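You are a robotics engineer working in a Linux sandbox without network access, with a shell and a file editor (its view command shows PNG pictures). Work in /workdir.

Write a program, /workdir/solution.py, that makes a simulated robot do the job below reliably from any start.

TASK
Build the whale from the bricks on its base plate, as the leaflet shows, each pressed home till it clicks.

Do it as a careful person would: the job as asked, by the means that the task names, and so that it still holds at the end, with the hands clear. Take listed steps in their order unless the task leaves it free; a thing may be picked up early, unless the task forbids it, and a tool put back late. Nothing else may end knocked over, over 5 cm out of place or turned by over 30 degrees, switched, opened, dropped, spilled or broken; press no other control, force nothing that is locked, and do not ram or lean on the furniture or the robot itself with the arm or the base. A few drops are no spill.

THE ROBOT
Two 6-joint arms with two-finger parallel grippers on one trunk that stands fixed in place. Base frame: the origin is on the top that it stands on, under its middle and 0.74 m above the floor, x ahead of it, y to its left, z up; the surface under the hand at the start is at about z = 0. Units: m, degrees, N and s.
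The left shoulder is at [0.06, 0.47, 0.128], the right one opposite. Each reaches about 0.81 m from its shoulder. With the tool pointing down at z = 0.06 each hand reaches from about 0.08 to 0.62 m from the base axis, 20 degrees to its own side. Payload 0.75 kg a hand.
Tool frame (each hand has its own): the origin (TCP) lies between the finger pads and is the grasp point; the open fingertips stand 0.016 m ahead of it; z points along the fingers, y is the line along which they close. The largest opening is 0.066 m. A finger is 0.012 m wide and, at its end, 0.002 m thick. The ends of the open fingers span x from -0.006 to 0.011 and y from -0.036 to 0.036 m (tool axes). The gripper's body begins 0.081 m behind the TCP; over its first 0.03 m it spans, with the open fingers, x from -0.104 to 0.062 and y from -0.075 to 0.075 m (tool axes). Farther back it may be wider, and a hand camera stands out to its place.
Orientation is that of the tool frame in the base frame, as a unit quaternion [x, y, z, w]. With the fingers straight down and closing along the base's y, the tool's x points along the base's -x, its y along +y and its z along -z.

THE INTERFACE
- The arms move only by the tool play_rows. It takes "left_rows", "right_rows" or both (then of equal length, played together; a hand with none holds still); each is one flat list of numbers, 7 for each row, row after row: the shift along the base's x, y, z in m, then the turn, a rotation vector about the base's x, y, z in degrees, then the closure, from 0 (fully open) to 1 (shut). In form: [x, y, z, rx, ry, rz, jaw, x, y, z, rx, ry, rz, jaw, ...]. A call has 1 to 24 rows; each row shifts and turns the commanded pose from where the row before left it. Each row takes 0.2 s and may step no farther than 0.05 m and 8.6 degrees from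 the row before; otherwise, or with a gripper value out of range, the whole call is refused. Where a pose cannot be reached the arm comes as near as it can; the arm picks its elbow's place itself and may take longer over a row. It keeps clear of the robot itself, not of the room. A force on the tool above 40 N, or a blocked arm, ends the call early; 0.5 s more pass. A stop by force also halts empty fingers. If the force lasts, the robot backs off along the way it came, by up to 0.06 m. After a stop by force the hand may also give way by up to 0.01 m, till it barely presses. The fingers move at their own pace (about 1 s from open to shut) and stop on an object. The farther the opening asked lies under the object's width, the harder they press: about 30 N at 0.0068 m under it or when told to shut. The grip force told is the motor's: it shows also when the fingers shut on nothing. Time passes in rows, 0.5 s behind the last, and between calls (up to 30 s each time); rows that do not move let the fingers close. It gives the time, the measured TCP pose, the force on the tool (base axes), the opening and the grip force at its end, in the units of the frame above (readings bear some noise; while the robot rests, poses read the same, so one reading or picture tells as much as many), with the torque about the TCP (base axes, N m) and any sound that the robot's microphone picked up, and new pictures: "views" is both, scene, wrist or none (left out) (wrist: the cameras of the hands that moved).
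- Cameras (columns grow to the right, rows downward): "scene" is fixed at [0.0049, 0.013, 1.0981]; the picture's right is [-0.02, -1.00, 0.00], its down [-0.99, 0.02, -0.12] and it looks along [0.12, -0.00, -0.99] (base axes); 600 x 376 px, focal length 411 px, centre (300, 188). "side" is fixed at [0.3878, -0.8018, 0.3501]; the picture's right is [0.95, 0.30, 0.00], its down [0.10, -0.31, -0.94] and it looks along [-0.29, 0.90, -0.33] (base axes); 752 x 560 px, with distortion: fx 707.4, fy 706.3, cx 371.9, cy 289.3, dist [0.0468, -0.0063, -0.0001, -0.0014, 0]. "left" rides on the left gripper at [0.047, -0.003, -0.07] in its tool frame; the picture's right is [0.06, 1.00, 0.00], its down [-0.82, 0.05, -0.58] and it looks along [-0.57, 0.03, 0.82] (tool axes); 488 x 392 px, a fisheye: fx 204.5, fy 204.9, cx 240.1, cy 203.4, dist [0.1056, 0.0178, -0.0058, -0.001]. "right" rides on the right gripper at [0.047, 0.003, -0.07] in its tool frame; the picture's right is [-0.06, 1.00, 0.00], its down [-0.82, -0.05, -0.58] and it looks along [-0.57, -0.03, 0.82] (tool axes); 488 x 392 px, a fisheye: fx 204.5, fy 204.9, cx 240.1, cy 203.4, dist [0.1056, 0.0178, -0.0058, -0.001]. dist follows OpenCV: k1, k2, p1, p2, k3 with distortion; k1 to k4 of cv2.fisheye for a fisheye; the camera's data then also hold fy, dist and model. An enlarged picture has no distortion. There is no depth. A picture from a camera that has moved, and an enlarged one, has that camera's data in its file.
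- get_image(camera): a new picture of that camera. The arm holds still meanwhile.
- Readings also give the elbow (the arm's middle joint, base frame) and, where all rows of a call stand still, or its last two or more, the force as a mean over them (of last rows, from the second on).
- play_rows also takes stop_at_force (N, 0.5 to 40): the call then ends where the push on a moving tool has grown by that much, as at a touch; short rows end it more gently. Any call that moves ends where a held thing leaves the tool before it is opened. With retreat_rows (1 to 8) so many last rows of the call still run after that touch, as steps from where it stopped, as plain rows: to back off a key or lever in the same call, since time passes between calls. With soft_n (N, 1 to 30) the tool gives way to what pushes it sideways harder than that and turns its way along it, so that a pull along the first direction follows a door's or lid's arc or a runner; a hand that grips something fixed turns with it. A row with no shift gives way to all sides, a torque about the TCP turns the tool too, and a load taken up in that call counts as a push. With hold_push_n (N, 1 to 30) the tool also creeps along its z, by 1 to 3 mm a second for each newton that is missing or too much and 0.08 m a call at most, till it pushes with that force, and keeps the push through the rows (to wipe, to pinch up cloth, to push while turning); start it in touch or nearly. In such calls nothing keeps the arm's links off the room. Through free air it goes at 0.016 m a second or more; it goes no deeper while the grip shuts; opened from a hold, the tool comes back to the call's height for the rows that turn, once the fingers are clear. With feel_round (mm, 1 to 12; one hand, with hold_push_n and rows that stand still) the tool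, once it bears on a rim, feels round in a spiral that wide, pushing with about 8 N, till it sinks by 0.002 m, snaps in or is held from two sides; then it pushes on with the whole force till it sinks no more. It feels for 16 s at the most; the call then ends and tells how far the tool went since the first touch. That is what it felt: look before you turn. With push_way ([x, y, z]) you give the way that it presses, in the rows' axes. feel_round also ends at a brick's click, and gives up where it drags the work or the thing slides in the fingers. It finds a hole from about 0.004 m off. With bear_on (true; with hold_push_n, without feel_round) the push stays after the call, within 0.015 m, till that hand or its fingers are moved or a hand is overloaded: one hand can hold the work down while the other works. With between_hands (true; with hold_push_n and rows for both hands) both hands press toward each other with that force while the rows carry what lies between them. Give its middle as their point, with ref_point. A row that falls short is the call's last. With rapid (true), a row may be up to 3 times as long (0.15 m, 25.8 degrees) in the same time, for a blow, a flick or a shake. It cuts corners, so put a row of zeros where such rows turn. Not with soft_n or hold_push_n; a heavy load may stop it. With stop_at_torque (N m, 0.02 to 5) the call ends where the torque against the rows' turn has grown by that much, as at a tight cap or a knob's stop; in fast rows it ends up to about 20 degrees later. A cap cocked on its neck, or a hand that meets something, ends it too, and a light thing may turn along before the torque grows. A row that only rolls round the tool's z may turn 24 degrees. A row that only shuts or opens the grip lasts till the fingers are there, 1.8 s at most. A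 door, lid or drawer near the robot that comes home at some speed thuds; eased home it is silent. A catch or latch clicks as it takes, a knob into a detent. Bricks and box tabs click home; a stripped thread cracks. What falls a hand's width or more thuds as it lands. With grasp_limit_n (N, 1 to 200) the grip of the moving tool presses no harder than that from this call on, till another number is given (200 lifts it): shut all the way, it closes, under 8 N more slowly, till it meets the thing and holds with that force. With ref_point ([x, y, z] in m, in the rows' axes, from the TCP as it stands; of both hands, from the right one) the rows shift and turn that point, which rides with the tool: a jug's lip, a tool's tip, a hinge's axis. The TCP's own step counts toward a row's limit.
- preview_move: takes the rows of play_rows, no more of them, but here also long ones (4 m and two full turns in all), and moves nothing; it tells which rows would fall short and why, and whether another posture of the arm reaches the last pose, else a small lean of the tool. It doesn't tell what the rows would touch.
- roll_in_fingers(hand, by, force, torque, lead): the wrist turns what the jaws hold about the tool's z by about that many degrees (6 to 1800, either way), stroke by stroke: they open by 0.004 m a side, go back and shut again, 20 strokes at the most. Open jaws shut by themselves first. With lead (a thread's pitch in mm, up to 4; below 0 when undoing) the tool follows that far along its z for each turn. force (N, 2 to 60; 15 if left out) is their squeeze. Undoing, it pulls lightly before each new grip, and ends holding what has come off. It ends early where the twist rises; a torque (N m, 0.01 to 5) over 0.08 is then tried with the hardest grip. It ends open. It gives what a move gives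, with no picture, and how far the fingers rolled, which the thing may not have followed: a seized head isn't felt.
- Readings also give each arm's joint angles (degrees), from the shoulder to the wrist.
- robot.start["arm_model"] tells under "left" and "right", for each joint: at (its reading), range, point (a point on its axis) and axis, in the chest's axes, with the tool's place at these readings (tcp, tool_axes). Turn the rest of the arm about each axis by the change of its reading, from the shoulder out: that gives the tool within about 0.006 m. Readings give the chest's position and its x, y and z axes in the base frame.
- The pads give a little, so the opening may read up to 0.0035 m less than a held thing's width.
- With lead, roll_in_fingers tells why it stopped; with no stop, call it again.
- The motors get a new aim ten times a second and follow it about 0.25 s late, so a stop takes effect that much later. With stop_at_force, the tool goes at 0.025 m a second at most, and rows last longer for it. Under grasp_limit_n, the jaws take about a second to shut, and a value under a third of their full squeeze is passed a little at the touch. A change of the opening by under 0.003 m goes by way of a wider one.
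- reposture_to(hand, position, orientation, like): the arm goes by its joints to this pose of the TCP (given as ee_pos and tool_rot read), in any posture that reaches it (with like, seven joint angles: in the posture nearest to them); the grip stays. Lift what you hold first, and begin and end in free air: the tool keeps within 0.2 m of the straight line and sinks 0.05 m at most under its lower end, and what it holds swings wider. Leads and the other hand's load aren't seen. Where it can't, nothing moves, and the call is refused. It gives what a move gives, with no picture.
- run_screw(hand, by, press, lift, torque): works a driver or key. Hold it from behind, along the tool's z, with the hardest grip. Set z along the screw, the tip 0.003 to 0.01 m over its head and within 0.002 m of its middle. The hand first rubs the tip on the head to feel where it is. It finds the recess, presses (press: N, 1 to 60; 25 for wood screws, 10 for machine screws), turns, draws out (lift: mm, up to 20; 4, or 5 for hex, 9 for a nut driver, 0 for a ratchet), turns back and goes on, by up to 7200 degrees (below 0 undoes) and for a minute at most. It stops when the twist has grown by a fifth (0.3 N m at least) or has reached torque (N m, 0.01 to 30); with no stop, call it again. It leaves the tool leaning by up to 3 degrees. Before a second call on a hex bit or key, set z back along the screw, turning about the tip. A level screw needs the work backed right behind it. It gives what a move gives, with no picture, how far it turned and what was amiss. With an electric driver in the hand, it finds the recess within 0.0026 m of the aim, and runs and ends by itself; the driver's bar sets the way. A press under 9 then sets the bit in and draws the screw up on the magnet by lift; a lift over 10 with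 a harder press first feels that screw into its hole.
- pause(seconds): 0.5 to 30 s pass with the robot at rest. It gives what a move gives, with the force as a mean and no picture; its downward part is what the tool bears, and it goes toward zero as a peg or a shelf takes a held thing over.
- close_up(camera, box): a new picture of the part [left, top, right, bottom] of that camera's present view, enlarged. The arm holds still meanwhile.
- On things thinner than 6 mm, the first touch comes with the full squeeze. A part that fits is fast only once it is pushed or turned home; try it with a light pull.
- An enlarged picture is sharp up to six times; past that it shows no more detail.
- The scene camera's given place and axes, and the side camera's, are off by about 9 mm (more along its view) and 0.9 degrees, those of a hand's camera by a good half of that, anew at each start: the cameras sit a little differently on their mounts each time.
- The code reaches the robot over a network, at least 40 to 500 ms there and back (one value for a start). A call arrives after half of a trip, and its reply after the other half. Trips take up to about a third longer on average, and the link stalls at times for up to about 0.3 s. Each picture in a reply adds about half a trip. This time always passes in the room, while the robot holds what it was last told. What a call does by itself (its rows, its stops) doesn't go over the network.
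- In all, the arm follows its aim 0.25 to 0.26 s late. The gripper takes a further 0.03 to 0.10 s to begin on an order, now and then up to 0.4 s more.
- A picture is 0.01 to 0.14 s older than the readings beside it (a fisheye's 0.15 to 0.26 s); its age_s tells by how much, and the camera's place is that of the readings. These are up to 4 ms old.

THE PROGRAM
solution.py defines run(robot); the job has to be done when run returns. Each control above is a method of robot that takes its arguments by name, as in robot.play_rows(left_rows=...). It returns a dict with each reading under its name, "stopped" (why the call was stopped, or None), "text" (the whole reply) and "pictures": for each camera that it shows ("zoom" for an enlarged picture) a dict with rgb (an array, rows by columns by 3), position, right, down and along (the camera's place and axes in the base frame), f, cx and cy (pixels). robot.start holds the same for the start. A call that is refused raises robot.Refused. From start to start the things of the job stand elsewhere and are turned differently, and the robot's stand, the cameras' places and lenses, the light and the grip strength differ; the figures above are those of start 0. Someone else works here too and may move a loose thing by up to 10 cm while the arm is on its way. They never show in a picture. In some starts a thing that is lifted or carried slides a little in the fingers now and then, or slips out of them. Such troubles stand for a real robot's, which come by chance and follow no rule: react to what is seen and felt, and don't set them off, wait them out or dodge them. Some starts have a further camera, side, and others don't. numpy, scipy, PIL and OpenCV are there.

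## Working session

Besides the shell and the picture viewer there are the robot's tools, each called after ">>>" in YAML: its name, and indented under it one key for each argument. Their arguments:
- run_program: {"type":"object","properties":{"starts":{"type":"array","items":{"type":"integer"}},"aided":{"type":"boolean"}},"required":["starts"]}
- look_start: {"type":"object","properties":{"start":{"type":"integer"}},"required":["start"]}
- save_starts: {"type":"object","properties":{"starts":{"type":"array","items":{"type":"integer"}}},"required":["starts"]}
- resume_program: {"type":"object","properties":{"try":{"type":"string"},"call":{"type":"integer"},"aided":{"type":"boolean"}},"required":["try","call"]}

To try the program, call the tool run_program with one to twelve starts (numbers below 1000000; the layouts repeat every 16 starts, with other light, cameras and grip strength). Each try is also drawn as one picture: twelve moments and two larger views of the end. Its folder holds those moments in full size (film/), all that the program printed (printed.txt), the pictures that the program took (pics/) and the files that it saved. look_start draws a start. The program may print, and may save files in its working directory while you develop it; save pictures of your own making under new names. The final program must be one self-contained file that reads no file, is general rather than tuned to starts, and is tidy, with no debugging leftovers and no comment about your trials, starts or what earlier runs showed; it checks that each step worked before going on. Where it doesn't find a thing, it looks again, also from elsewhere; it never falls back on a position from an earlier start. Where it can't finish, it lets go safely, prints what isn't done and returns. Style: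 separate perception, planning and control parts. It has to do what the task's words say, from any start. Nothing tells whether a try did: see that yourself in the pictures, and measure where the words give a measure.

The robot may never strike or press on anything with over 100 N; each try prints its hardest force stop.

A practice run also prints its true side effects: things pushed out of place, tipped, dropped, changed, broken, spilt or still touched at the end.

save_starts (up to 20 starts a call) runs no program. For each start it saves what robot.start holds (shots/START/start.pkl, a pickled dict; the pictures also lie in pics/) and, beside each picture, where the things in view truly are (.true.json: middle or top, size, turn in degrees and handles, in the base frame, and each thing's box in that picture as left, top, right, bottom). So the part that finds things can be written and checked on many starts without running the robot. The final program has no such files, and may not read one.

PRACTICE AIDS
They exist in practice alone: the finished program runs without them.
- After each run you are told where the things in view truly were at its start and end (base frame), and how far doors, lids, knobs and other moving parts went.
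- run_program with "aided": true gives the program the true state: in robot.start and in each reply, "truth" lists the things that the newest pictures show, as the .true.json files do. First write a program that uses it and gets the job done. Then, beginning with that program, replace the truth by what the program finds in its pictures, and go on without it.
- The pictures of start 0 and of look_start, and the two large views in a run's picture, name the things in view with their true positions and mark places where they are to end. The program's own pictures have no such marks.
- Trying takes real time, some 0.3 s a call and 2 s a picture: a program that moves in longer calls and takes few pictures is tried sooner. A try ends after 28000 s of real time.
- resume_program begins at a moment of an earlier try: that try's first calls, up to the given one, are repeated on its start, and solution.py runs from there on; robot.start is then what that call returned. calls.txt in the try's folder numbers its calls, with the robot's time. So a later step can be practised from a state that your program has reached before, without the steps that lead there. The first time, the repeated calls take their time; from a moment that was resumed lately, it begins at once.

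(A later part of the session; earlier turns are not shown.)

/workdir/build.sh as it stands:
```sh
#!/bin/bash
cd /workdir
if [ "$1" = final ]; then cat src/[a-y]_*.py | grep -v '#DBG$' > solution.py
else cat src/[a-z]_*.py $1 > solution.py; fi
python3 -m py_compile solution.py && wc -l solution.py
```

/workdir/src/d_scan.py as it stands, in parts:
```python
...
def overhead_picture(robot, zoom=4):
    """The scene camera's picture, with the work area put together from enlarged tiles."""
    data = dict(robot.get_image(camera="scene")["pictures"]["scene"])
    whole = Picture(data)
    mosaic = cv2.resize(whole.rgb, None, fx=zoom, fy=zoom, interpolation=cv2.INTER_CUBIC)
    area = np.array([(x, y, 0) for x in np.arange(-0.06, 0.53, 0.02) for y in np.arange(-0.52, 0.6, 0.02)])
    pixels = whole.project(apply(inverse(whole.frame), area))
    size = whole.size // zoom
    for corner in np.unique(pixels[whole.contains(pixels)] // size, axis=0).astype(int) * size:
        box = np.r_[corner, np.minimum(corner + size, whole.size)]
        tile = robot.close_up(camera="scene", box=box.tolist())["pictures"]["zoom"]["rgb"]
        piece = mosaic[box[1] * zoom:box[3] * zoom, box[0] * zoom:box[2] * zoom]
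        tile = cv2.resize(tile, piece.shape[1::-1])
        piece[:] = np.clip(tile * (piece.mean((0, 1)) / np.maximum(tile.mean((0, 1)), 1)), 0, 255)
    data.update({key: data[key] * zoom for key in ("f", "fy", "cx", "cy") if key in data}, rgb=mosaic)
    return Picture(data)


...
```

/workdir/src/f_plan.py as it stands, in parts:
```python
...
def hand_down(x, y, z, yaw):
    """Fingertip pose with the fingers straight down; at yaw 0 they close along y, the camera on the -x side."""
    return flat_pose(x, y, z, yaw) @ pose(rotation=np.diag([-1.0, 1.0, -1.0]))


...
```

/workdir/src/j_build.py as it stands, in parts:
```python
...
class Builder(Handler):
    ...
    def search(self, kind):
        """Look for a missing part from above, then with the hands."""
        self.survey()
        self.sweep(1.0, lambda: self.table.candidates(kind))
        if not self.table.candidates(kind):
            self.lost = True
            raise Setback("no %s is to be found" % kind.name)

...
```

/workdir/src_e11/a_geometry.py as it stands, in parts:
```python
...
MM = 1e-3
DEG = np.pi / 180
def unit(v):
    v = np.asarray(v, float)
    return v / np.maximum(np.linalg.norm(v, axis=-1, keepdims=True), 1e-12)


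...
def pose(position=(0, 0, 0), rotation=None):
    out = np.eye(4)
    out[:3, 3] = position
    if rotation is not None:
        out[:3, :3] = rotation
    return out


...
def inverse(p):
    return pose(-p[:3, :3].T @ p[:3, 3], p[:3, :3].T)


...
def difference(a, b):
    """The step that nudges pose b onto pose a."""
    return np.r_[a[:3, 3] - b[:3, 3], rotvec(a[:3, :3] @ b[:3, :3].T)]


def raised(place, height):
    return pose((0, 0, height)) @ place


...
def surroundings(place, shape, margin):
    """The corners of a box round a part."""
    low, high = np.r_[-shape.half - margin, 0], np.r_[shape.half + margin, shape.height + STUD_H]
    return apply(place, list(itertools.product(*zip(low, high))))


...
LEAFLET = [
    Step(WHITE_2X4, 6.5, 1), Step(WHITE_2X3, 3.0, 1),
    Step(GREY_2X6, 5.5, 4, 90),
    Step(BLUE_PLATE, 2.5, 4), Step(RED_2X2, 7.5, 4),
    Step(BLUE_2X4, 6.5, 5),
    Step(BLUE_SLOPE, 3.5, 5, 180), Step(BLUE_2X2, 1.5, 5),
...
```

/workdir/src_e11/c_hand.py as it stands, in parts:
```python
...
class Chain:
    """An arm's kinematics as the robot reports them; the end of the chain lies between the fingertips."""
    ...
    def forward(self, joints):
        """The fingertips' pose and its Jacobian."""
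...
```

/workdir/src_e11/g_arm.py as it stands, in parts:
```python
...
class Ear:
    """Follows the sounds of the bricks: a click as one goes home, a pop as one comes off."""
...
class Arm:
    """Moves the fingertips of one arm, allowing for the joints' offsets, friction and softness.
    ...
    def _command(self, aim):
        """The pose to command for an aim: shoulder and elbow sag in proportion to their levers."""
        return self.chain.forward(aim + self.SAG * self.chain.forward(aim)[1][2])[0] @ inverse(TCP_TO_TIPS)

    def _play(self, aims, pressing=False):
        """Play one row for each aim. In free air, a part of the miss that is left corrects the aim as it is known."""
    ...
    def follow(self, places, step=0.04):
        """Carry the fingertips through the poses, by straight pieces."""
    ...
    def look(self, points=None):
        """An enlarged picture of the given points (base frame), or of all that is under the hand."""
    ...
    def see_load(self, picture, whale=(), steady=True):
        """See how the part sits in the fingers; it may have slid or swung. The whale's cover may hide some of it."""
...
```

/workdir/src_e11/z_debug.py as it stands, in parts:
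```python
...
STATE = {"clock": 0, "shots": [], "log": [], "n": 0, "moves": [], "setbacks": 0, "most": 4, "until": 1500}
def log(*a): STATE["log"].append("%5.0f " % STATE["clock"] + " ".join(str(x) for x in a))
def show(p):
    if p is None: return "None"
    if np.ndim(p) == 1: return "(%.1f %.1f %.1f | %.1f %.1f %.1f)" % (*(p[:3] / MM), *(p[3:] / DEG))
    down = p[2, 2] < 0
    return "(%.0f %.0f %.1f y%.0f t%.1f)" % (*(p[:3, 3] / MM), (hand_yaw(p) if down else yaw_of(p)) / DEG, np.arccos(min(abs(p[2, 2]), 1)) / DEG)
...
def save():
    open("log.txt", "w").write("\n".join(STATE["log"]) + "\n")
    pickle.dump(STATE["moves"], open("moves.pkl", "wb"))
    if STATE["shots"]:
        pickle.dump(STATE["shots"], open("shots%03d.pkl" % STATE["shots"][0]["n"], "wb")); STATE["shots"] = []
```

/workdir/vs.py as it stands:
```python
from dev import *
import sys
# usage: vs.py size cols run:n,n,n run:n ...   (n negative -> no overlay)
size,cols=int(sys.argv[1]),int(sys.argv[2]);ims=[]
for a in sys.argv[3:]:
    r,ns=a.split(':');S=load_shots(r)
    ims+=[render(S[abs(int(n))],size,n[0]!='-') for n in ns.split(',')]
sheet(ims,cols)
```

View /workdir/v/l.png

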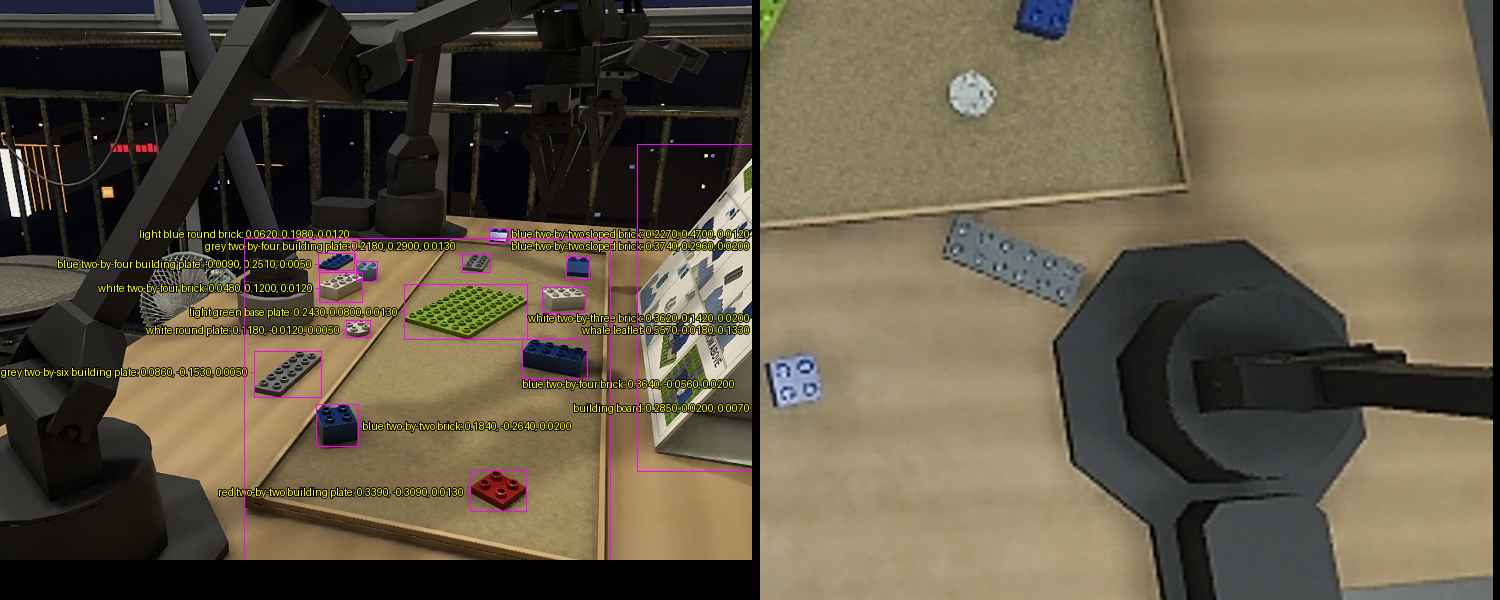

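```bash
cd /workdir && python3 - <<'E'
import glob,re
for f in sorted(glob.glob('runs/0*_start*/log.txt')):
    s=int(re.search(r'start(\d+)',f)[1])
    step='';prev='';tr=''
    for l in open(f):
        if 'STEP' in l: step=l.split('STEP')[1].strip()
        if 'travel' in l: prev='travel';tr=l.strip()
        elif 'hop' in l: prev='hop'
        elif ' grip ' in l: prev='grip'
        m=re.search(r'held ([\d.]+) slid \(([^|]*)\|([^)]*)\)',l)
        if m:
            t=list(map(float,m[2].split()));r=list(map(float,m[3].split()))
            if prev=='travel' and (abs(r[1])>3 or (s%16==5 and '2x6' in step)): print(f[5:-8],s%16,step,m[1],t,r,tr)
            prev=''
E
```

```text
022_start37 5 2 grey 2x6 plate 0.59 [-1.1, 0.0, -0.0] [0.6, -13.4, -0.2] 265 travel right (394 -111 55.0 y-35 t0.5)
024_start37 5 2 grey 2x6 plate 0.58 [-1.1, -0.1, 0.8] [1.2, -11.1, -0.0] 376 travel right (393 -110 57.7 y-33 t0.9)
025_start54 6 10 light blue round brick 0.61 [1.7, -0.1, -0.0] [0.4, 3.8, -0.3] 764 travel left (208 31 54.9 y-97 t23.0)
025_start60 12 6 blue sloped brick 0.61 [-8.5, 0.5, 1.6] [-1.9, 23.9, -0.4] 420 travel left (351 153 48.4 y1 t25.2)
025_start62 14 6 blue sloped brick 0.73 [-8.5, 0.7, 1.6] [-2.1, 22.6, -0.4] 740 travel right (261 -77 48.6 y60 t23.2)
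028_start69 5 2 grey 2x6 plate 0.65 [-1.3, -0.1, 0.4] [0.9, -14.0, -0.2] 274 travel right (395 -110 56.5 y-34 t0.2)
029_start53 5 2 grey 2x6 plate 0.69 [-1.2, -0.1, 0.6] [0.8, -12.8, -0.3] 241 travel right (397 -111 57.0 y-36 t0.3)
029_start69 5 2 grey 2x6 plate 0.63 [-1.5, -0.0, 0.4] [0.7, -15.9, -0.2] 265 travel right (391 -112 56.6 y-34 t0.3)
029_start81 1 6 blue sloped brick 0.53 [0.5, -0.3, 0.2] [0.8, 3.3, 0.2] 451 travel right (316 -122 85.6 y88 t0.3)
031_start16 0 8 grey 2x4 plate 0.37 [0.3, 3.4, 2.4] [-0.2, 5.6, -0.4] 839 travel left (231 226 55.8 y-60 t12.3)
033_start115 3 9 blue sloped brick 0.59 [0.7, 0.1, 2.2] [-0.2, 3.1, 0.1] 478 travel left (235 43 86.7 y-15 t0.2)
033_start117 5 2 grey 2x6 plate 0.68 [-1.0, -0.1, 0.4] [0.6, -11.6, -0.2] 208 travel right (397 -109 55.9 y-35 t0.8)
035_start1 1 0 white round plate 0.58 [-1.1, -0.0, 2.1] [1.0, 3.9, 0.5] 369 travel right (376 -278 63.6 y93 t27.0)
035_start2 2 0 light blue round brick 0.57 [-0.7, -0.1, 0.6] [-0.7, -4.6, -0.4] 444 travel left (363 350 62.5 y-101 t27.0)
035_start2 2 0 white round plate 0.78 [-0.6, -0.1, 1.0] [0.8, 4.6, -0.2] 595 travel right (136 34 61.0 y95 t27.0)
035_start3 3 0 white round plate 0.71 [0.1, -0.1, 0.2] [-2.3, -3.6, -1.3] 654 travel left (199 128 62.2 y9 t27.0)
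035_start3 3 0 white round plate 0.54 [-0.8, -0.1, 0.7] [-1.1, -4.0, -4.0] 680 travel left (208 -43 62.4 y-81 t27.0)
037_start1 1 6 blue sloped brick 0.64 [0.0, 0.0, 0.8] [-0.2, 3.3, -0.2] 728 travel right (268 -219 55.4 y61 t0.6)
```

```bash
cd /workdir && cat > t66.py <<'E'
from dev import *
st=pickle.load(open('shots/5/start.pkl','rb'))
ch=Chain(st,'right')
m=pickle.load(open('runs/033_start117/moves.pkl','rb'))
off=np.array([-2.85,-0.57,0.38,4.92,-0.89,-0.03])*DEG
for s,c,b,aims,j,p,F in m:
    if 207<c<214:
        print(c,F,'end',show(ch.forward(j+off)[0]))
        if len(aims)>5:
            for a in aims: print('   ',show(ch.forward(a+off)[0]), a/DEG)
E
OMP_NUM_THREADS=1 python3 t66.py; python3 - <<'E'
import json
for t in json.load(open('/workdir/shots/5/pics/000_scene.true.json')) if isinstance(json.load(open('/workdir/shots/5/pics/000_scene.true.json')),list) else json.load(open('/workdir/shots/5/pics/000_scene.true.json')).get('things'): print(str(t)[:130])
E
python3 vs.py 380 4 033_start117:31,32,33,34
```

```text
208.3 [-3.5  0.   0.4] end (167 -345 25.0 y60 t0.6)
213.2 [-0.1 -1.7 -0.5] end (395 -111 55.1 y-35 t0.6)
    (169 -343 50.9 y60 t1.4) [ 51.66 -28.92 149.47  -4.47  59.22 -11.63]
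    (184 -329 46.9 y53 t0.5) [ 51.08 -22.88 146.22  -4.49  57.39  -5.41]
    (198 -314 46.7 y47 t0.5) [ 50.85 -18.46 142.8   -4.53  56.36   0.5 ]
    (213 -300 46.5 y41 t0.5) [ 50.66 -14.32 139.22  -4.57  55.76   6.4 ]
    (227 -285 46.3 y35 t0.6) [ 50.5  -10.4  135.5   -4.62  55.54  12.3 ]
    (241 -271 46.1 y29 t0.3) [ 50.37  -6.66 131.63  -4.67  55.93  18.2 ]
    (255 -257 45.9 y23 t0.3) [ 50.26  -3.05 127.62  -4.72  56.3   24.1 ]
    (269 -242 45.7 y17 t0.3) [ 50.17   0.45 123.46  -4.78  56.93  29.99]
    (284 -228 45.5 y11 t0.3) [ 50.09   3.88 119.15  -4.85  57.79  35.88]
    (298 -213 45.3 y5 t0.3) [ 50.02   7.26 114.68  -4.91  58.86  41.77]
    (312 -198 50.9 y-1 t0.3) [ 49.96  10.07 109.51  -4.98  61.2   47.66]
    (327 -184 51.2 y-6 t0.4) [ 49.91  13.42 104.61  -5.04  62.74  53.53]
    (341 -169 51.1 y-12 t0.4) [49.86 16.84 99.52 -5.11 64.4  59.4 ]
    (355 -155 50.9 y-18 t0.4) [49.82 20.33 94.15 -5.18 66.28 65.27]
    (370 -140 50.7 y-24 t0.5) [49.78 23.92 88.45 -5.24 68.39 71.13]
    (384 -125 50.5 y-30 t0.5) [49.75 27.64 82.35 -5.31 70.78 76.97]
    (398 -111 52.1 y-36 t0.6) [49.72 31.47 75.54 -5.37 73.77 82.81]
    (398 -111 52.1 y-36 t0.6) [49.72 31.47 75.54 -5.37 73.77 82.81]
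    (396 -109 56.0 y-35 t0.8) [50.   30.82 75.89 -5.25 73.62 82.51]
    (396 -109 56.0 y-35 t0.8) [50.   30.82 75.89 -5.25 73.62 82.51]
{'name': 'light green base plate', 'centre': [0.374, -0.121, 0.013], 'size': [0.16, 0.096, 0.011], 'yaw': 57.0, 'tilt': 0, 'foot_t
{'name': 'white two-by-four brick', 'centre': [0.394, 0.16, 0.02], 'size': [0.064, 0.032, 0.023], 'yaw': -1.0, 'tilt': 0, 'foot_to
{'name': 'white two-by-three brick', 'centre': [0.36, 0.279, 0.02], 'size': [0.048, 0.032, 0.023], 'yaw': -117.0, 'tilt': 0, 'foot
{'name': 'grey two-by-six building plate', 'centre': [0.162, -0.348, 0.005], 'size': [0.096, 0.032, 0.011], 'yaw': -118.0, 'tilt':
{'name': 'red two-by-two building plate', 'centre': [0.136, 0.002, 0.005], 'size': [0.032, 0.032, 0.011], 'yaw': 106.0, 'tilt': 0,
{'name': 'blue two-by-four building plate', 'centre': [0.247, 0.067, 0.013], 'size': [0.064, 0.032, 0.011], 'yaw': -2.0, 'tilt': 0
{'name': 'blue two-by-four brick', 'centre': [0.353, -0.399, 0.02], 'size': [0.064, 0.032, 0.023], 'yaw': 159.0, 'tilt': 0, 'foot_
{'name': 'blue two-by-two sloped brick', 'centre': [0.164, 0.189, 0.012], 'size': [0.032, 0.032, 0.023], 'yaw': 52.0, 'tilt': 0, '
{'name': 'blue two-by-two brick', 'centre': [0.092, -0.181, 0.012], 'size': [0.032, 0.032, 0.023], 'yaw': 95.0, 'tilt': 0, 'foot_t
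{'name': 'grey two-by-four building plate', 'centre': [0.235, 0.396, 0.005], 'size': [0.064, 0.032, 0.011], 'yaw': 166.0, 'tilt': 
{'name': 'blue two-by-two sloped brick', 'centre': [0.26, 0.136, 0.02], 'size': [0.032, 0.032, 0.023], 'yaw': 10.0, 'tilt': 0, 'fo
{'name': 'light blue round brick', 'centre': [0.33, 0.048, 0.02], 'size': [0.032, 0.032, 0.023], 'yaw': -90.0, 'tilt': 0, 'foot_to
{'name': 'white round plate', 'centre': [0.283, -0.333, 0.013], 'size': [0.032, 0.032, 0.011], 'yaw': -141.0, 'tilt': 0, 'foot_top
```

View /workdir/v/l.png

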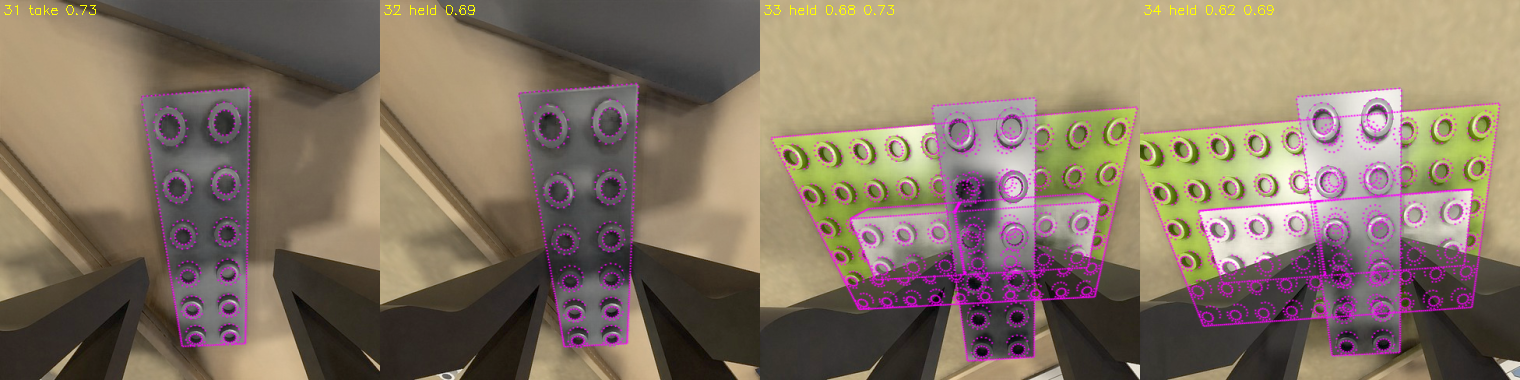

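```bash
cd /workdir && grep -n " 20[6-9]\.\| 21[0-4]\." runs/033_start117/calls.txt; cat > t67.py <<'E'
from dev import *
m=pickle.load(open('runs/033_start117/moves.pkl','rb'))
for s,c,b,aims,j,p,F in m:
    if 210<c<214: A=aims;B=b
open('ovq.py','w').write('''
AIMS=np.array(%s); AIM0=np.array(%s)
def run(robot):
    arm=Arm(robot,"right",Ear()); arm.calibration.offsets[:]=np.array([-2.85,-0.57,0.38,4.92,-0.89,-0.03])*DEG
    arm.closure=1.0; arm.aim=AIM0; arm.load=LEAFLET[2].kind
    arm.held=inverse(hand_down(0,0,2.5*MM,0))
    def see(tag):
        arm.see_load(arm.look(surroundings(arm.tips @ arm.held, arm.load.shape, 8 * MM)), steady=False)
        print(tag, show(arm.tips), arm.force, round(arm.clock,1), STATE["log"][-1])
    see("start"); start=arm.tips
    places=[arm._command(a) for a in [arm.aim]+list(AIMS)]
    rows=[v for h,t in zip(places,places[1:]) for v in [*difference(t,h)[:3],*(difference(t,h)[3:]/DEG),1.0]]
    print(robot.preview_move(right_rows=[float(v) for v in rows])["text"][:600])
    for k in (1,2,3,4,5,7,10,14):
        t=arm.clock
        arm._play(list(AIMS[:k])); see("rows %%d took %%.1f" %% (k, arm.clock-t))
        arm.follow([raised(start, 25*MM)], 10*MM); arm.follow([start], 10*MM); see("   back")
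    save()
'''%(A.tolist(),B[1].tolist()))
E
OMP_NUM_THREADS=1 python3 t67.py; ./build.sh ovq.py; grep -n "class Chain" -A28 src/*.py | cut -c1-170 | head -45
```

```text
116:116 206.1 s play_rows
117:117 206.9 s play_rows
118:118 208.3 s play_rows
119:119 208.4 s close_up
120:120 213.2 s play_rows
121:121 213.2 s close_up
2932 solution.py
src/c_hand.py:75:class Chain:
src/c_hand.py-76-    """An arm's kinematics as the robot reports them; the end of the chain lies between the fingertips."""
src/c_hand.py-77-
src/c_hand.py-78-    JOINTS = [0, 1, 3, 4, 5, 6]
src/c_hand.py-79-
src/c_hand.py-80-    def __init__(self, start, side):
src/c_hand.py-81-        model = start["arm_model"][side]
src/c_hand.py-82-        chest = pose(start["chest position"], Rotation.from_matrix(np.array(start["chest axes"]).T).as_matrix())
src/c_hand.py-83-        self.home = np.array(model["at"])[self.JOINTS] * DEG
src/c_hand.py-84-        self.points = apply(chest, np.array(model["point"])[self.JOINTS])
src/c_hand.py-85-        self.axes = unit(np.array(model["axis"])[self.JOINTS] @ chest[:3, :3].T)
src/c_hand.py-86-        self.tool = chest @ pose(model["tcp"], Rotation.from_matrix(np.array(model["tool_axes"]).T).as_matrix())
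src/c_hand.py-87-        self.shoulder = self.points[1]
src/c_hand.py-88-
src/c_hand.py-89-    def forward(self, joints):
src/c_hand.py-90-        """The fingertips' pose and its Jacobian."""
src/c_hand.py-91-        carried, axes, points = np.eye(4), [], []
src/c_hand.py-92-        for axis, point, angle in zip(self.axes, self.points, joints - self.home):
src/c_hand.py-93-            axes.append(carried[:3, :3] @ axis)
src/c_hand.py-94-            points.append(apply(carried, point))
src/c_hand.py-95-            turn = rot(axis * angle)
src/c_hand.py-96-            carried = carried @ pose(point - turn @ point, turn)
src/c_hand.py-97-        tips = carried @ self.tool @ TCP_TO_TIPS
src/c_hand.py-98-        return tips, np.r_[np.cross(axes, tips[:3, 3] - points).T, np.transpose(axes)]
src/c_hand.py-99-
src/c_hand.py-100-    def solve(self, target, joints):
src/c_hand.py-101-        """Joint angles near the given ones that bring the fingertips to the target, and the distance left."""
src/c_hand.py-102-        joints = np.array(joints, float)
src/c_hand.py-103-        for _ in range(40):
```

>>> save_starts:
  starts: [117]

```text
shots/117: start.pkl, pics/000_scene.true.json, pics/000_right.true.json, pics/000_left.true.json, pics/000_side.true.json
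```

```bash
cd /workdir && cat >> t67.py <<'E'
st=pickle.load(open('shots/117/start.pkl','rb'))
def plain(v):
    if isinstance(v,dict): return {k:plain(x) for k,x in v.items()}
    if isinstance(v,(list,tuple)): return [plain(x) for x in v]
    return v.tolist() if hasattr(v,'tolist') else v
pic=plain({k:v for k,v in st['pictures']['right'].items() if k!='rgb'})
s=open('ovq.py').read().replace('def run(robot):\n','''class Wrap:
    def __init__(self, robot):
        self.robot=robot; self.start=dict(robot.start)
        self.start["arm_model"]=%r
        self.start["pictures"]={"right":dict(%r, rgb=np.zeros((392,488,3),np.uint8)+99)}
    def __getattr__(self, n): return getattr(self.robot, n)
def run(robot):
    robot=Wrap(robot)
'''%(plain(st['arm_model']),pic))
open('ovq.py','w').write(s)
E
OMP_NUM_THREADS=1 python3 t67.py; ./build.sh ovq.py
```

```text
2939 solution.py
```

>>> resume_program:
  try: "033_start117"
  call: 118

```text
start 117: the program ran to its end; ended at 264 s after 43 calls; force stops 0; side effects: whale is still touched; picture: runs/039_start117/film.png
truly, at the start (base frame, m): light green base plate middle [0.374, -0.121, 0.013], turned 57.0 degrees; white two-by-four brick middle [0.394, 0.16, 0.02], turned -1.0 degrees; white two-by-three brick middle [0.36, 0.279, 0.02], turned -117.0 degrees; grey two-by-six building plate middle [0.162, -0.348, 0.005], turned -118.0 degrees; red two-by-two building plate middle [0.136, 0.002, 0.005], turned 106.0 degrees; blue two-by-four building plate middle [0.247, 0.067, 0.013], turned -2.0 degrees; blue two-by-four brick middle [0.353, -0.399, 0.02], turned 159.0 degrees; blue two-by-two sloped brick middle [0.164, 0.189, 0.012], turned 52.0 degrees; blue two-by-two brick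 middle [0.092, -0.181, 0.012], turned 95.0 degrees; grey two-by-four building plate middle [0.235, 0.396, 0.005], turned 166.0 degrees; blue two-by-two sloped brick middle [0.26, 0.136, 0.02], turned 10.0 degrees; light blue round brick middle [0.33, 0.048, 0.02], turned -90.0 degrees; white round plate middle [0.283, -0.333, 0.013], turned -141.0 degrees; building board middle [0.335, -0.08, 0.007], turned -90.0 degrees; whale leaflet middle [0.614, -0.084, 0.133], turned -89.0 degrees
truly, at the end (base frame, m): light green base plate middle [0.374, -0.12, 0.013], turned 57.0 degrees; white two-by-four brick middle [0.392, -0.093, 0.026], turned -123.0 degrees; white two-by-three brick middle [0.361, -0.14, 0.026], turned -123.0 degrees; grey two-by-six building plate middle [0.162, -0.35, 0.027], turned -118.0 degrees; red two-by-two building plate middle [0.136, 0.002, 0.005], turned 106.0 degrees; blue two-by-four building plate middle [0.247, 0.067, 0.013], turned -2.0 degrees; blue two-by-four brick middle [0.353, -0.399, 0.02], turned 159.0 degrees; blue two-by-two sloped brick middle [0.164, 0.189, 0.012], turned 52.0 degrees; blue two-by-two brick middle [0.092, -0.181, 0.012], turned 95.0 degrees; grey two-by-four building plate middle [0.235, 0.396, 0.005], turned 166.0 degrees; blue two-by-two sloped brick middle [0.26, 0.136, 0.02], turned 10.0 degrees; light blue round brick middle [0.33, 0.048, 0.02], turned -90.0 degrees; white round plate middle [0.283, -0.333, 0.013], turned -141.0 degrees; building board middle [0.335, -0.08, 0.007], turned -90.0 degrees
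start (168 -344 24.7 y60 t0.7) [-2.8 -1.1  0.2] 208.3   208   held 0.69 slid (11.0 0.2 -0.4 | 0.5 0.6 0.0) at [10.97  0.16  2.12]
every row is in reach
rows 1 took 1.3 (167 -345 45.8 y60 t0.7) [-0.8 -0.7 -6.7] 209.6   210   held 0.64 slid (-1.2 -0.0 0.3 | 0.2 -13.7 -0.0) at [9.77 0.14 2.46]
   back (169 -342 25.9 y60 t0.9) [1.5 1.  0.5] 212.6   213   held 0.64 slid (-0.6 0.0 0.3 | 0.5 -6.9 -0.0) at [9.21 0.16 2.74]
rows 2 took 1.3 (183 -330 45.4 y54 t0.3) [-3.3 -2.5 -1.9] 213.9   214   held 0.65 slid (-0.1 -0.1 0.0 | 0.4 0.2 0.2) at [9.13 0.08 2.77]
   back (169 -343 25.0 y60 t0.6) [ 1.9  0.3 -0.1] 217.3   217   held 0.63 slid (0.0 0.1 -0.0 | -0.4 -0.2 -0.2) at [9.18 0.16 2.74]
rows 3 took 1.4 (196 -316 46.3 y48 t0.5) [-3.5 -3.2 -0.9] 218.7   219   held 0.63 slid (-0.1 -0.1 -0.0 | 0.2 0.4 0.2) at [9.13 0.1  2.73]
   back (169 -344 25.0 y60 t0.6) [ 2.   2.3 -2.7] 222.4   222   held 0.64 slid (0.1 0.1 0.0 | -0.2 -0.3 -0.2) at [9.18 0.15 2.73]
rows 4 took 1.6 (210 -299 46.0 y42 t0.5) [-3.1 -3.3 -0.1] 224.0   224   held 0.68 slid (-0.1 0.0 -0.0 | -0.1 0.2 0.0) at [9.13 0.17 2.69]
   back (168 -345 23.3 y60 t0.7) [ 0.6  3.  -1.7] 228.2   228   held 0.64 slid (0.1 -0.0 0.0 | -0.0 -0.2 -0.0) at [9.2  0.16 2.72]
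rows 5 took 1.8 (226 -286 45.0 y36 t0.5) [-4.2 -3.1 -0.5] 230.0   230   held 0.67 slid (-0.1 -0.0 -0.0 | 0.1 0.3 0.1) at [9.15 0.15 2.69]
   back (168 -343 23.4 y60 t0.7) [ 1.2 -0.2 -1.8] 234.6   235   held 0.64 slid (0.1 0.0 0.0 | -0.1 -0.3 -0.1) at [9.23 0.17 2.71]
rows 7 took 2.1 (253 -256 45.9 y23 t0.2) [-3.1 -4.5 -0.6] 236.7   237   held 0.70 slid (-0.0 -0.0 -0.1 | 0.2 0.2 0.1) at [9.22 0.14 2.63]
   back (167 -345 24.1 y60 t0.7) [-0.6 -0.4 -1.4] 242.2   242   held 0.64 slid (0.0 0.0 0.0 | -0.3 -0.2 -0.1) at [9.27 0.17 2.68]
rows 10 took 2.7 (294 -215 45.7 y6 t0.1) [-3.2 -4.8 -0.4] 244.9   245   held 0.67 slid (-0.0 -0.1 -0.0 | 0.6 0.1 0.2) at [9.22 0.08 2.67]
   back (168 -344 25.3 y60 t0.7) [-0.1  1.7 -1.4] 251.5   252   held 0.63 slid (0.1 0.1 -0.0 | -0.5 -0.1 -0.1) at [9.31 0.15 2.67]
rows 14 took 3.6 (353 -153 49.7 y-17 t0.5) [-5.2 -5.7 -1. ] 255.1   255   held 0.66 slid (-0.1 -0.0 -0.0 | 0.0 0.3 -0.0) at [9.24 0.14 2.66]
   back (169 -345 24.3 y59 t0.5) [-0.3  0.5  0. ] 264.0   264   held 0.64 slid (0.1 0.0 -0.0 | -0.1 -0.2 -0.0) at [9.32 0.16 2.66]
```

```bash
cd /workdir && python3 vs.py 380 4 039_start117:0,1,2,3; ls runs/039_start117/film; python3 - <<'E'
from PIL import Image
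import glob
a=Image.open('v/l.png'); f=Image.open('runs/039_start117/film.png')
out=Image.new('RGB',(1520,780)); out.paste(a,(0,0)); out.paste(f.crop((0,f.size[1]-400,1280,f.size[1])),(0,380)); out.save('v/l.png')
E
```

```text
00_0s.png
01_30s.png
02_45s.png
03_68s.png
04_90s.png
05_111s.png
06_125s.png
07_153s.png
08_179s.png
09_211s.png
10_235s.png
11_264s.png
```

View /workdir/v/l.png

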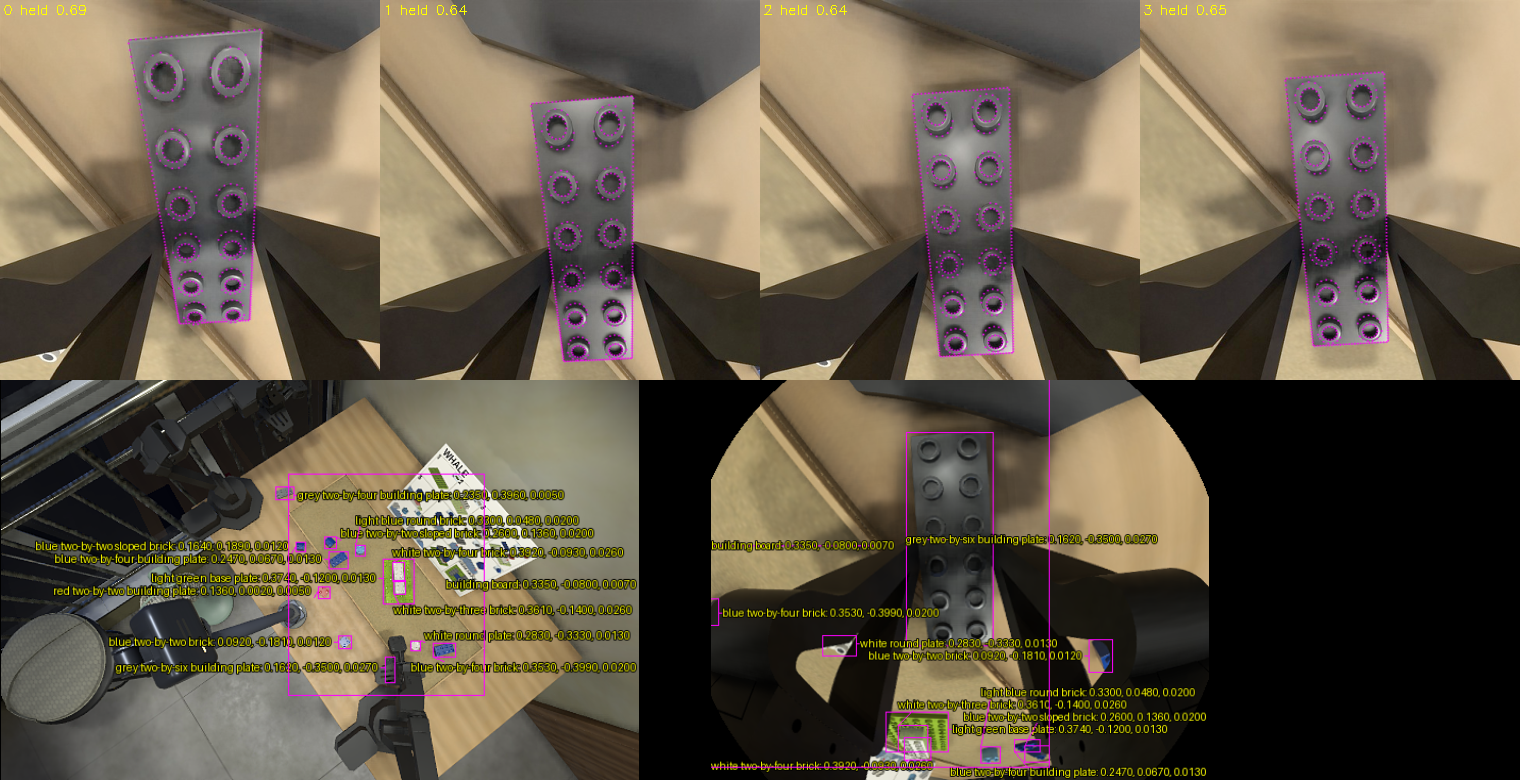

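```bash
cd /workdir && python3 - <<'E'
s=open('ovq.py').read()
i=s.index('    places=[arm._command')
s=s[:i]+'''    out=unit((start[:3,3]-arm.reach.shoulder)*(1,1,0))
    for d in (36,26,18,12,7,3):
        low=pose(out*d*MM)@start
        arm.follow([low],10*MM)
        for z in (46,60,80,110):
            before=arm.held
            arm.follow([raised(low,z*MM-low[2,3])],10*MM); see("d %d z %d"%(d,z))
            if abs(difference(arm.held,before)[4])>2*DEG: break
        arm.follow([low],15*MM)
    save()
'''
open('ovq2.py','w').write(s)
E
./build.sh ovq2.py
```

```text
2941 solution.py
```

>>> resume_program:
  try: "033_start117"
  call: 118

```text
start 117: the program crashed; ended at 260 s after 51 calls; force stops 0; side effects: none; picture: runs/040_start117/film.png
truly, at the start (base frame, m): light green base plate middle [0.374, -0.121, 0.013], turned 57.0 degrees; white two-by-four brick middle [0.394, 0.16, 0.02], turned -1.0 degrees; white two-by-three brick middle [0.36, 0.279, 0.02], turned -117.0 degrees; grey two-by-six building plate middle [0.162, -0.348, 0.005], turned -118.0 degrees; red two-by-two building plate middle [0.136, 0.002, 0.005], turned 106.0 degrees; blue two-by-four building plate middle [0.247, 0.067, 0.013], turned -2.0 degrees; blue two-by-four brick middle [0.353, -0.399, 0.02], turned 159.0 degrees; blue two-by-two sloped brick middle [0.164, 0.189, 0.012], turned 52.0 degrees; blue two-by-two brick middle [0.092, -0.181, 0.012], turned 95.0 degrees; grey two-by-four building plate middle [0.235, 0.396, 0.005], turned 166.0 degrees; blue two-by-two sloped brick middle [0.26, 0.136, 0.02], turned 10.0 degrees; light blue round brick middle [0.33, 0.048, 0.02], turned -90.0 degrees; white round plate middle [0.283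, -0.333, 0.013], turned -141.0 degrees; building board middle [0.335, -0.08, 0.007], turned -90.0 degrees; whale leaflet middle [0.614, -0.084, 0.133], turned -89.0 degrees
truly, at the end (base frame, m): light green base plate middle [0.374, -0.12, 0.013], turned 57.0 degrees; white two-by-four brick middle [0.392, -0.093, 0.026], turned -123.0 degrees; white two-by-three brick middle [0.361, -0.14, 0.026], turned -123.0 degrees; grey two-by-six building plate middle [0.172, -0.345, 0.005], turned -91.0 degrees; red two-by-two building plate middle [0.136, 0.002, 0.005], turned 106.0 degrees; blue two-by-four building plate middle [0.247, 0.067, 0.013], turned -2.0 degrees; blue two-by-four brick middle [0.353, -0.399, 0.02], turned 159.0 degrees; blue two-by-two sloped brick middle [0.164, 0.189, 0.012], turned 52.0 degrees; blue two-by-two brick middle [0.092, -0.181, 0.012], turned 95.0 degrees; grey two-by-four building plate middle [0.235, 0.396, 0.005], turned 166.0 degrees; blue two-by-two sloped brick middle [0.26, 0.136, 0.02], turned 10.0 degrees; light blue round brick middle [0.33, 0.048, 0.02], turned -90.0 degrees; white round plate middle [0.283, -0.333, 0.013], turned -141.0 degrees; building board middle [0.335, -0.08, 0.007], turned -90.0 degrees
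6 y60 t0.6) [-1.4 -2.3 -2.4] 227.2   227   held 0.69 slid (0.1 0.0 -0.1 | -0.2 0.1 0.0) at [11.    0.21  2.01]
d 18 z 46 (178 -331 45.5 y60 t0.8) [-3.  -1.5 -1. ] 232.4   232   held 0.69 slid (-0.1 -0.0 0.1 | 0.3 -0.1 0.0) at [10.93  0.16  2.07]
d 18 z 60 (180 -332 59.1 y60 t0.9) [-0.8 -3.3  0.7] 234.0   234   held 0.68 slid (0.0 0.0 0.0 | -0.0 0.0 -0.0) at [10.93  0.17  2.09]
d 18 z 80 (178 -331 79.3 y60 t0.7) [-2.2 -3.2 -1.5] 235.8   236   held 0.68 slid (-0.0 0.0 0.0 | -0.1 0.0 0.0) at [10.93  0.18  2.09]
d 18 z 110 (180 -329 110.0 y60 t0.9) [ 0.8 -1.4  0.1] 237.8   238   held 0.69 slid (-0.0 0.0 0.0 | -0.0 0.0 0.0) at [10.93  0.19  2.1 ]
d 12 z 46 (174 -335 46.0 y60 t0.9) [-0.2 -0.4 -1.4] 242.7   243   held 0.71 slid (-0.0 -0.0 -0.0 | 0.1 -0.1 0.0) at [10.92  0.17  2.1 ]
d 12 z 60 (175 -336 60.2 y60 t0.7) [-1.3 -2.7 -0.9] 244.3   244   held 0.69 slid (0.0 0.0 -0.0 | -0.1 0.0 0.0) at [10.92  0.18  2.09]
d 12 z 80 (176 -334 79.7 y60 t0.8) [ 0.7 -1.2 -0.1] 245.8   246   held 0.68 slid (0.0 0.0 -0.0 | 0.0 0.0 -0.0) at [10.93  0.18  2.07]
d 12 z 110 (175 -336 109.0 y60 t0.8) [-1.4 -2.1 -0.3] 247.8   248   held 0.70 slid (0.0 0.0 0.0 | -0.0 0.0 -0.0) at [10.94  0.2   2.07]
d 7 z 46 (173 -340 45.5 y60 t0.8) [ 0.3 -3.   0.4] 252.8   253   held 0.72 slid (-0.0 -0.0 -0.0 | 0.0 -0.0 0.0) at [10.92  0.19  2.07]
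d 7 z 60 (171 -339 60.3 y60 t0.9) [-1.  -1.7 -0.4] 254.3   254   held 0.72 slid (0.0 0.0 -0.0 | -0.1 0.0 0.0) at [10.93  0.2   2.05]
d 7 z 80 (171 -339 78.2 y60 t0.7) [-1.  -1.5 -0.1] 255.9   256   held 0.70 slid (0.0 0.0 -0.0 | -0.0 0.0 -0.0) at [10.93  0.2   2.04]
d 7 z 110 (172 -340 109.3 y60 t0.9) [-0.2 -2.6 -0.1] 257.9   258   held 0.71 slid (0.0 -0.0 -0.0 | 0.0 0.0 -0.0) at [10.94  0.2   2.04]
Traceback (most recent call last):
  File "solution.py", line 2940, in run
    arm.follow([low],15*MM)
    ~~~~~~~~~~^^^^^^^^^^^^^
  File "solution.py", line 2056, in follow
    self._play(self._aims(path[1:] + [path[-1]] * 2))
    ~~~~~~~~~~^^^^^^^^^^^^^^^^^^^^^^^^^^^^^^^^^^^^^^^
  File "solution.py", line 2036, in _play
    raise Setback("the %s arm was stopped: %s" % (self.side, reply["stopped"]))
<run_path>.Setback: the right arm was stopped: stopped in row 6 (right hand): the held thing left the tool; the commanded pose is now the measured one
```

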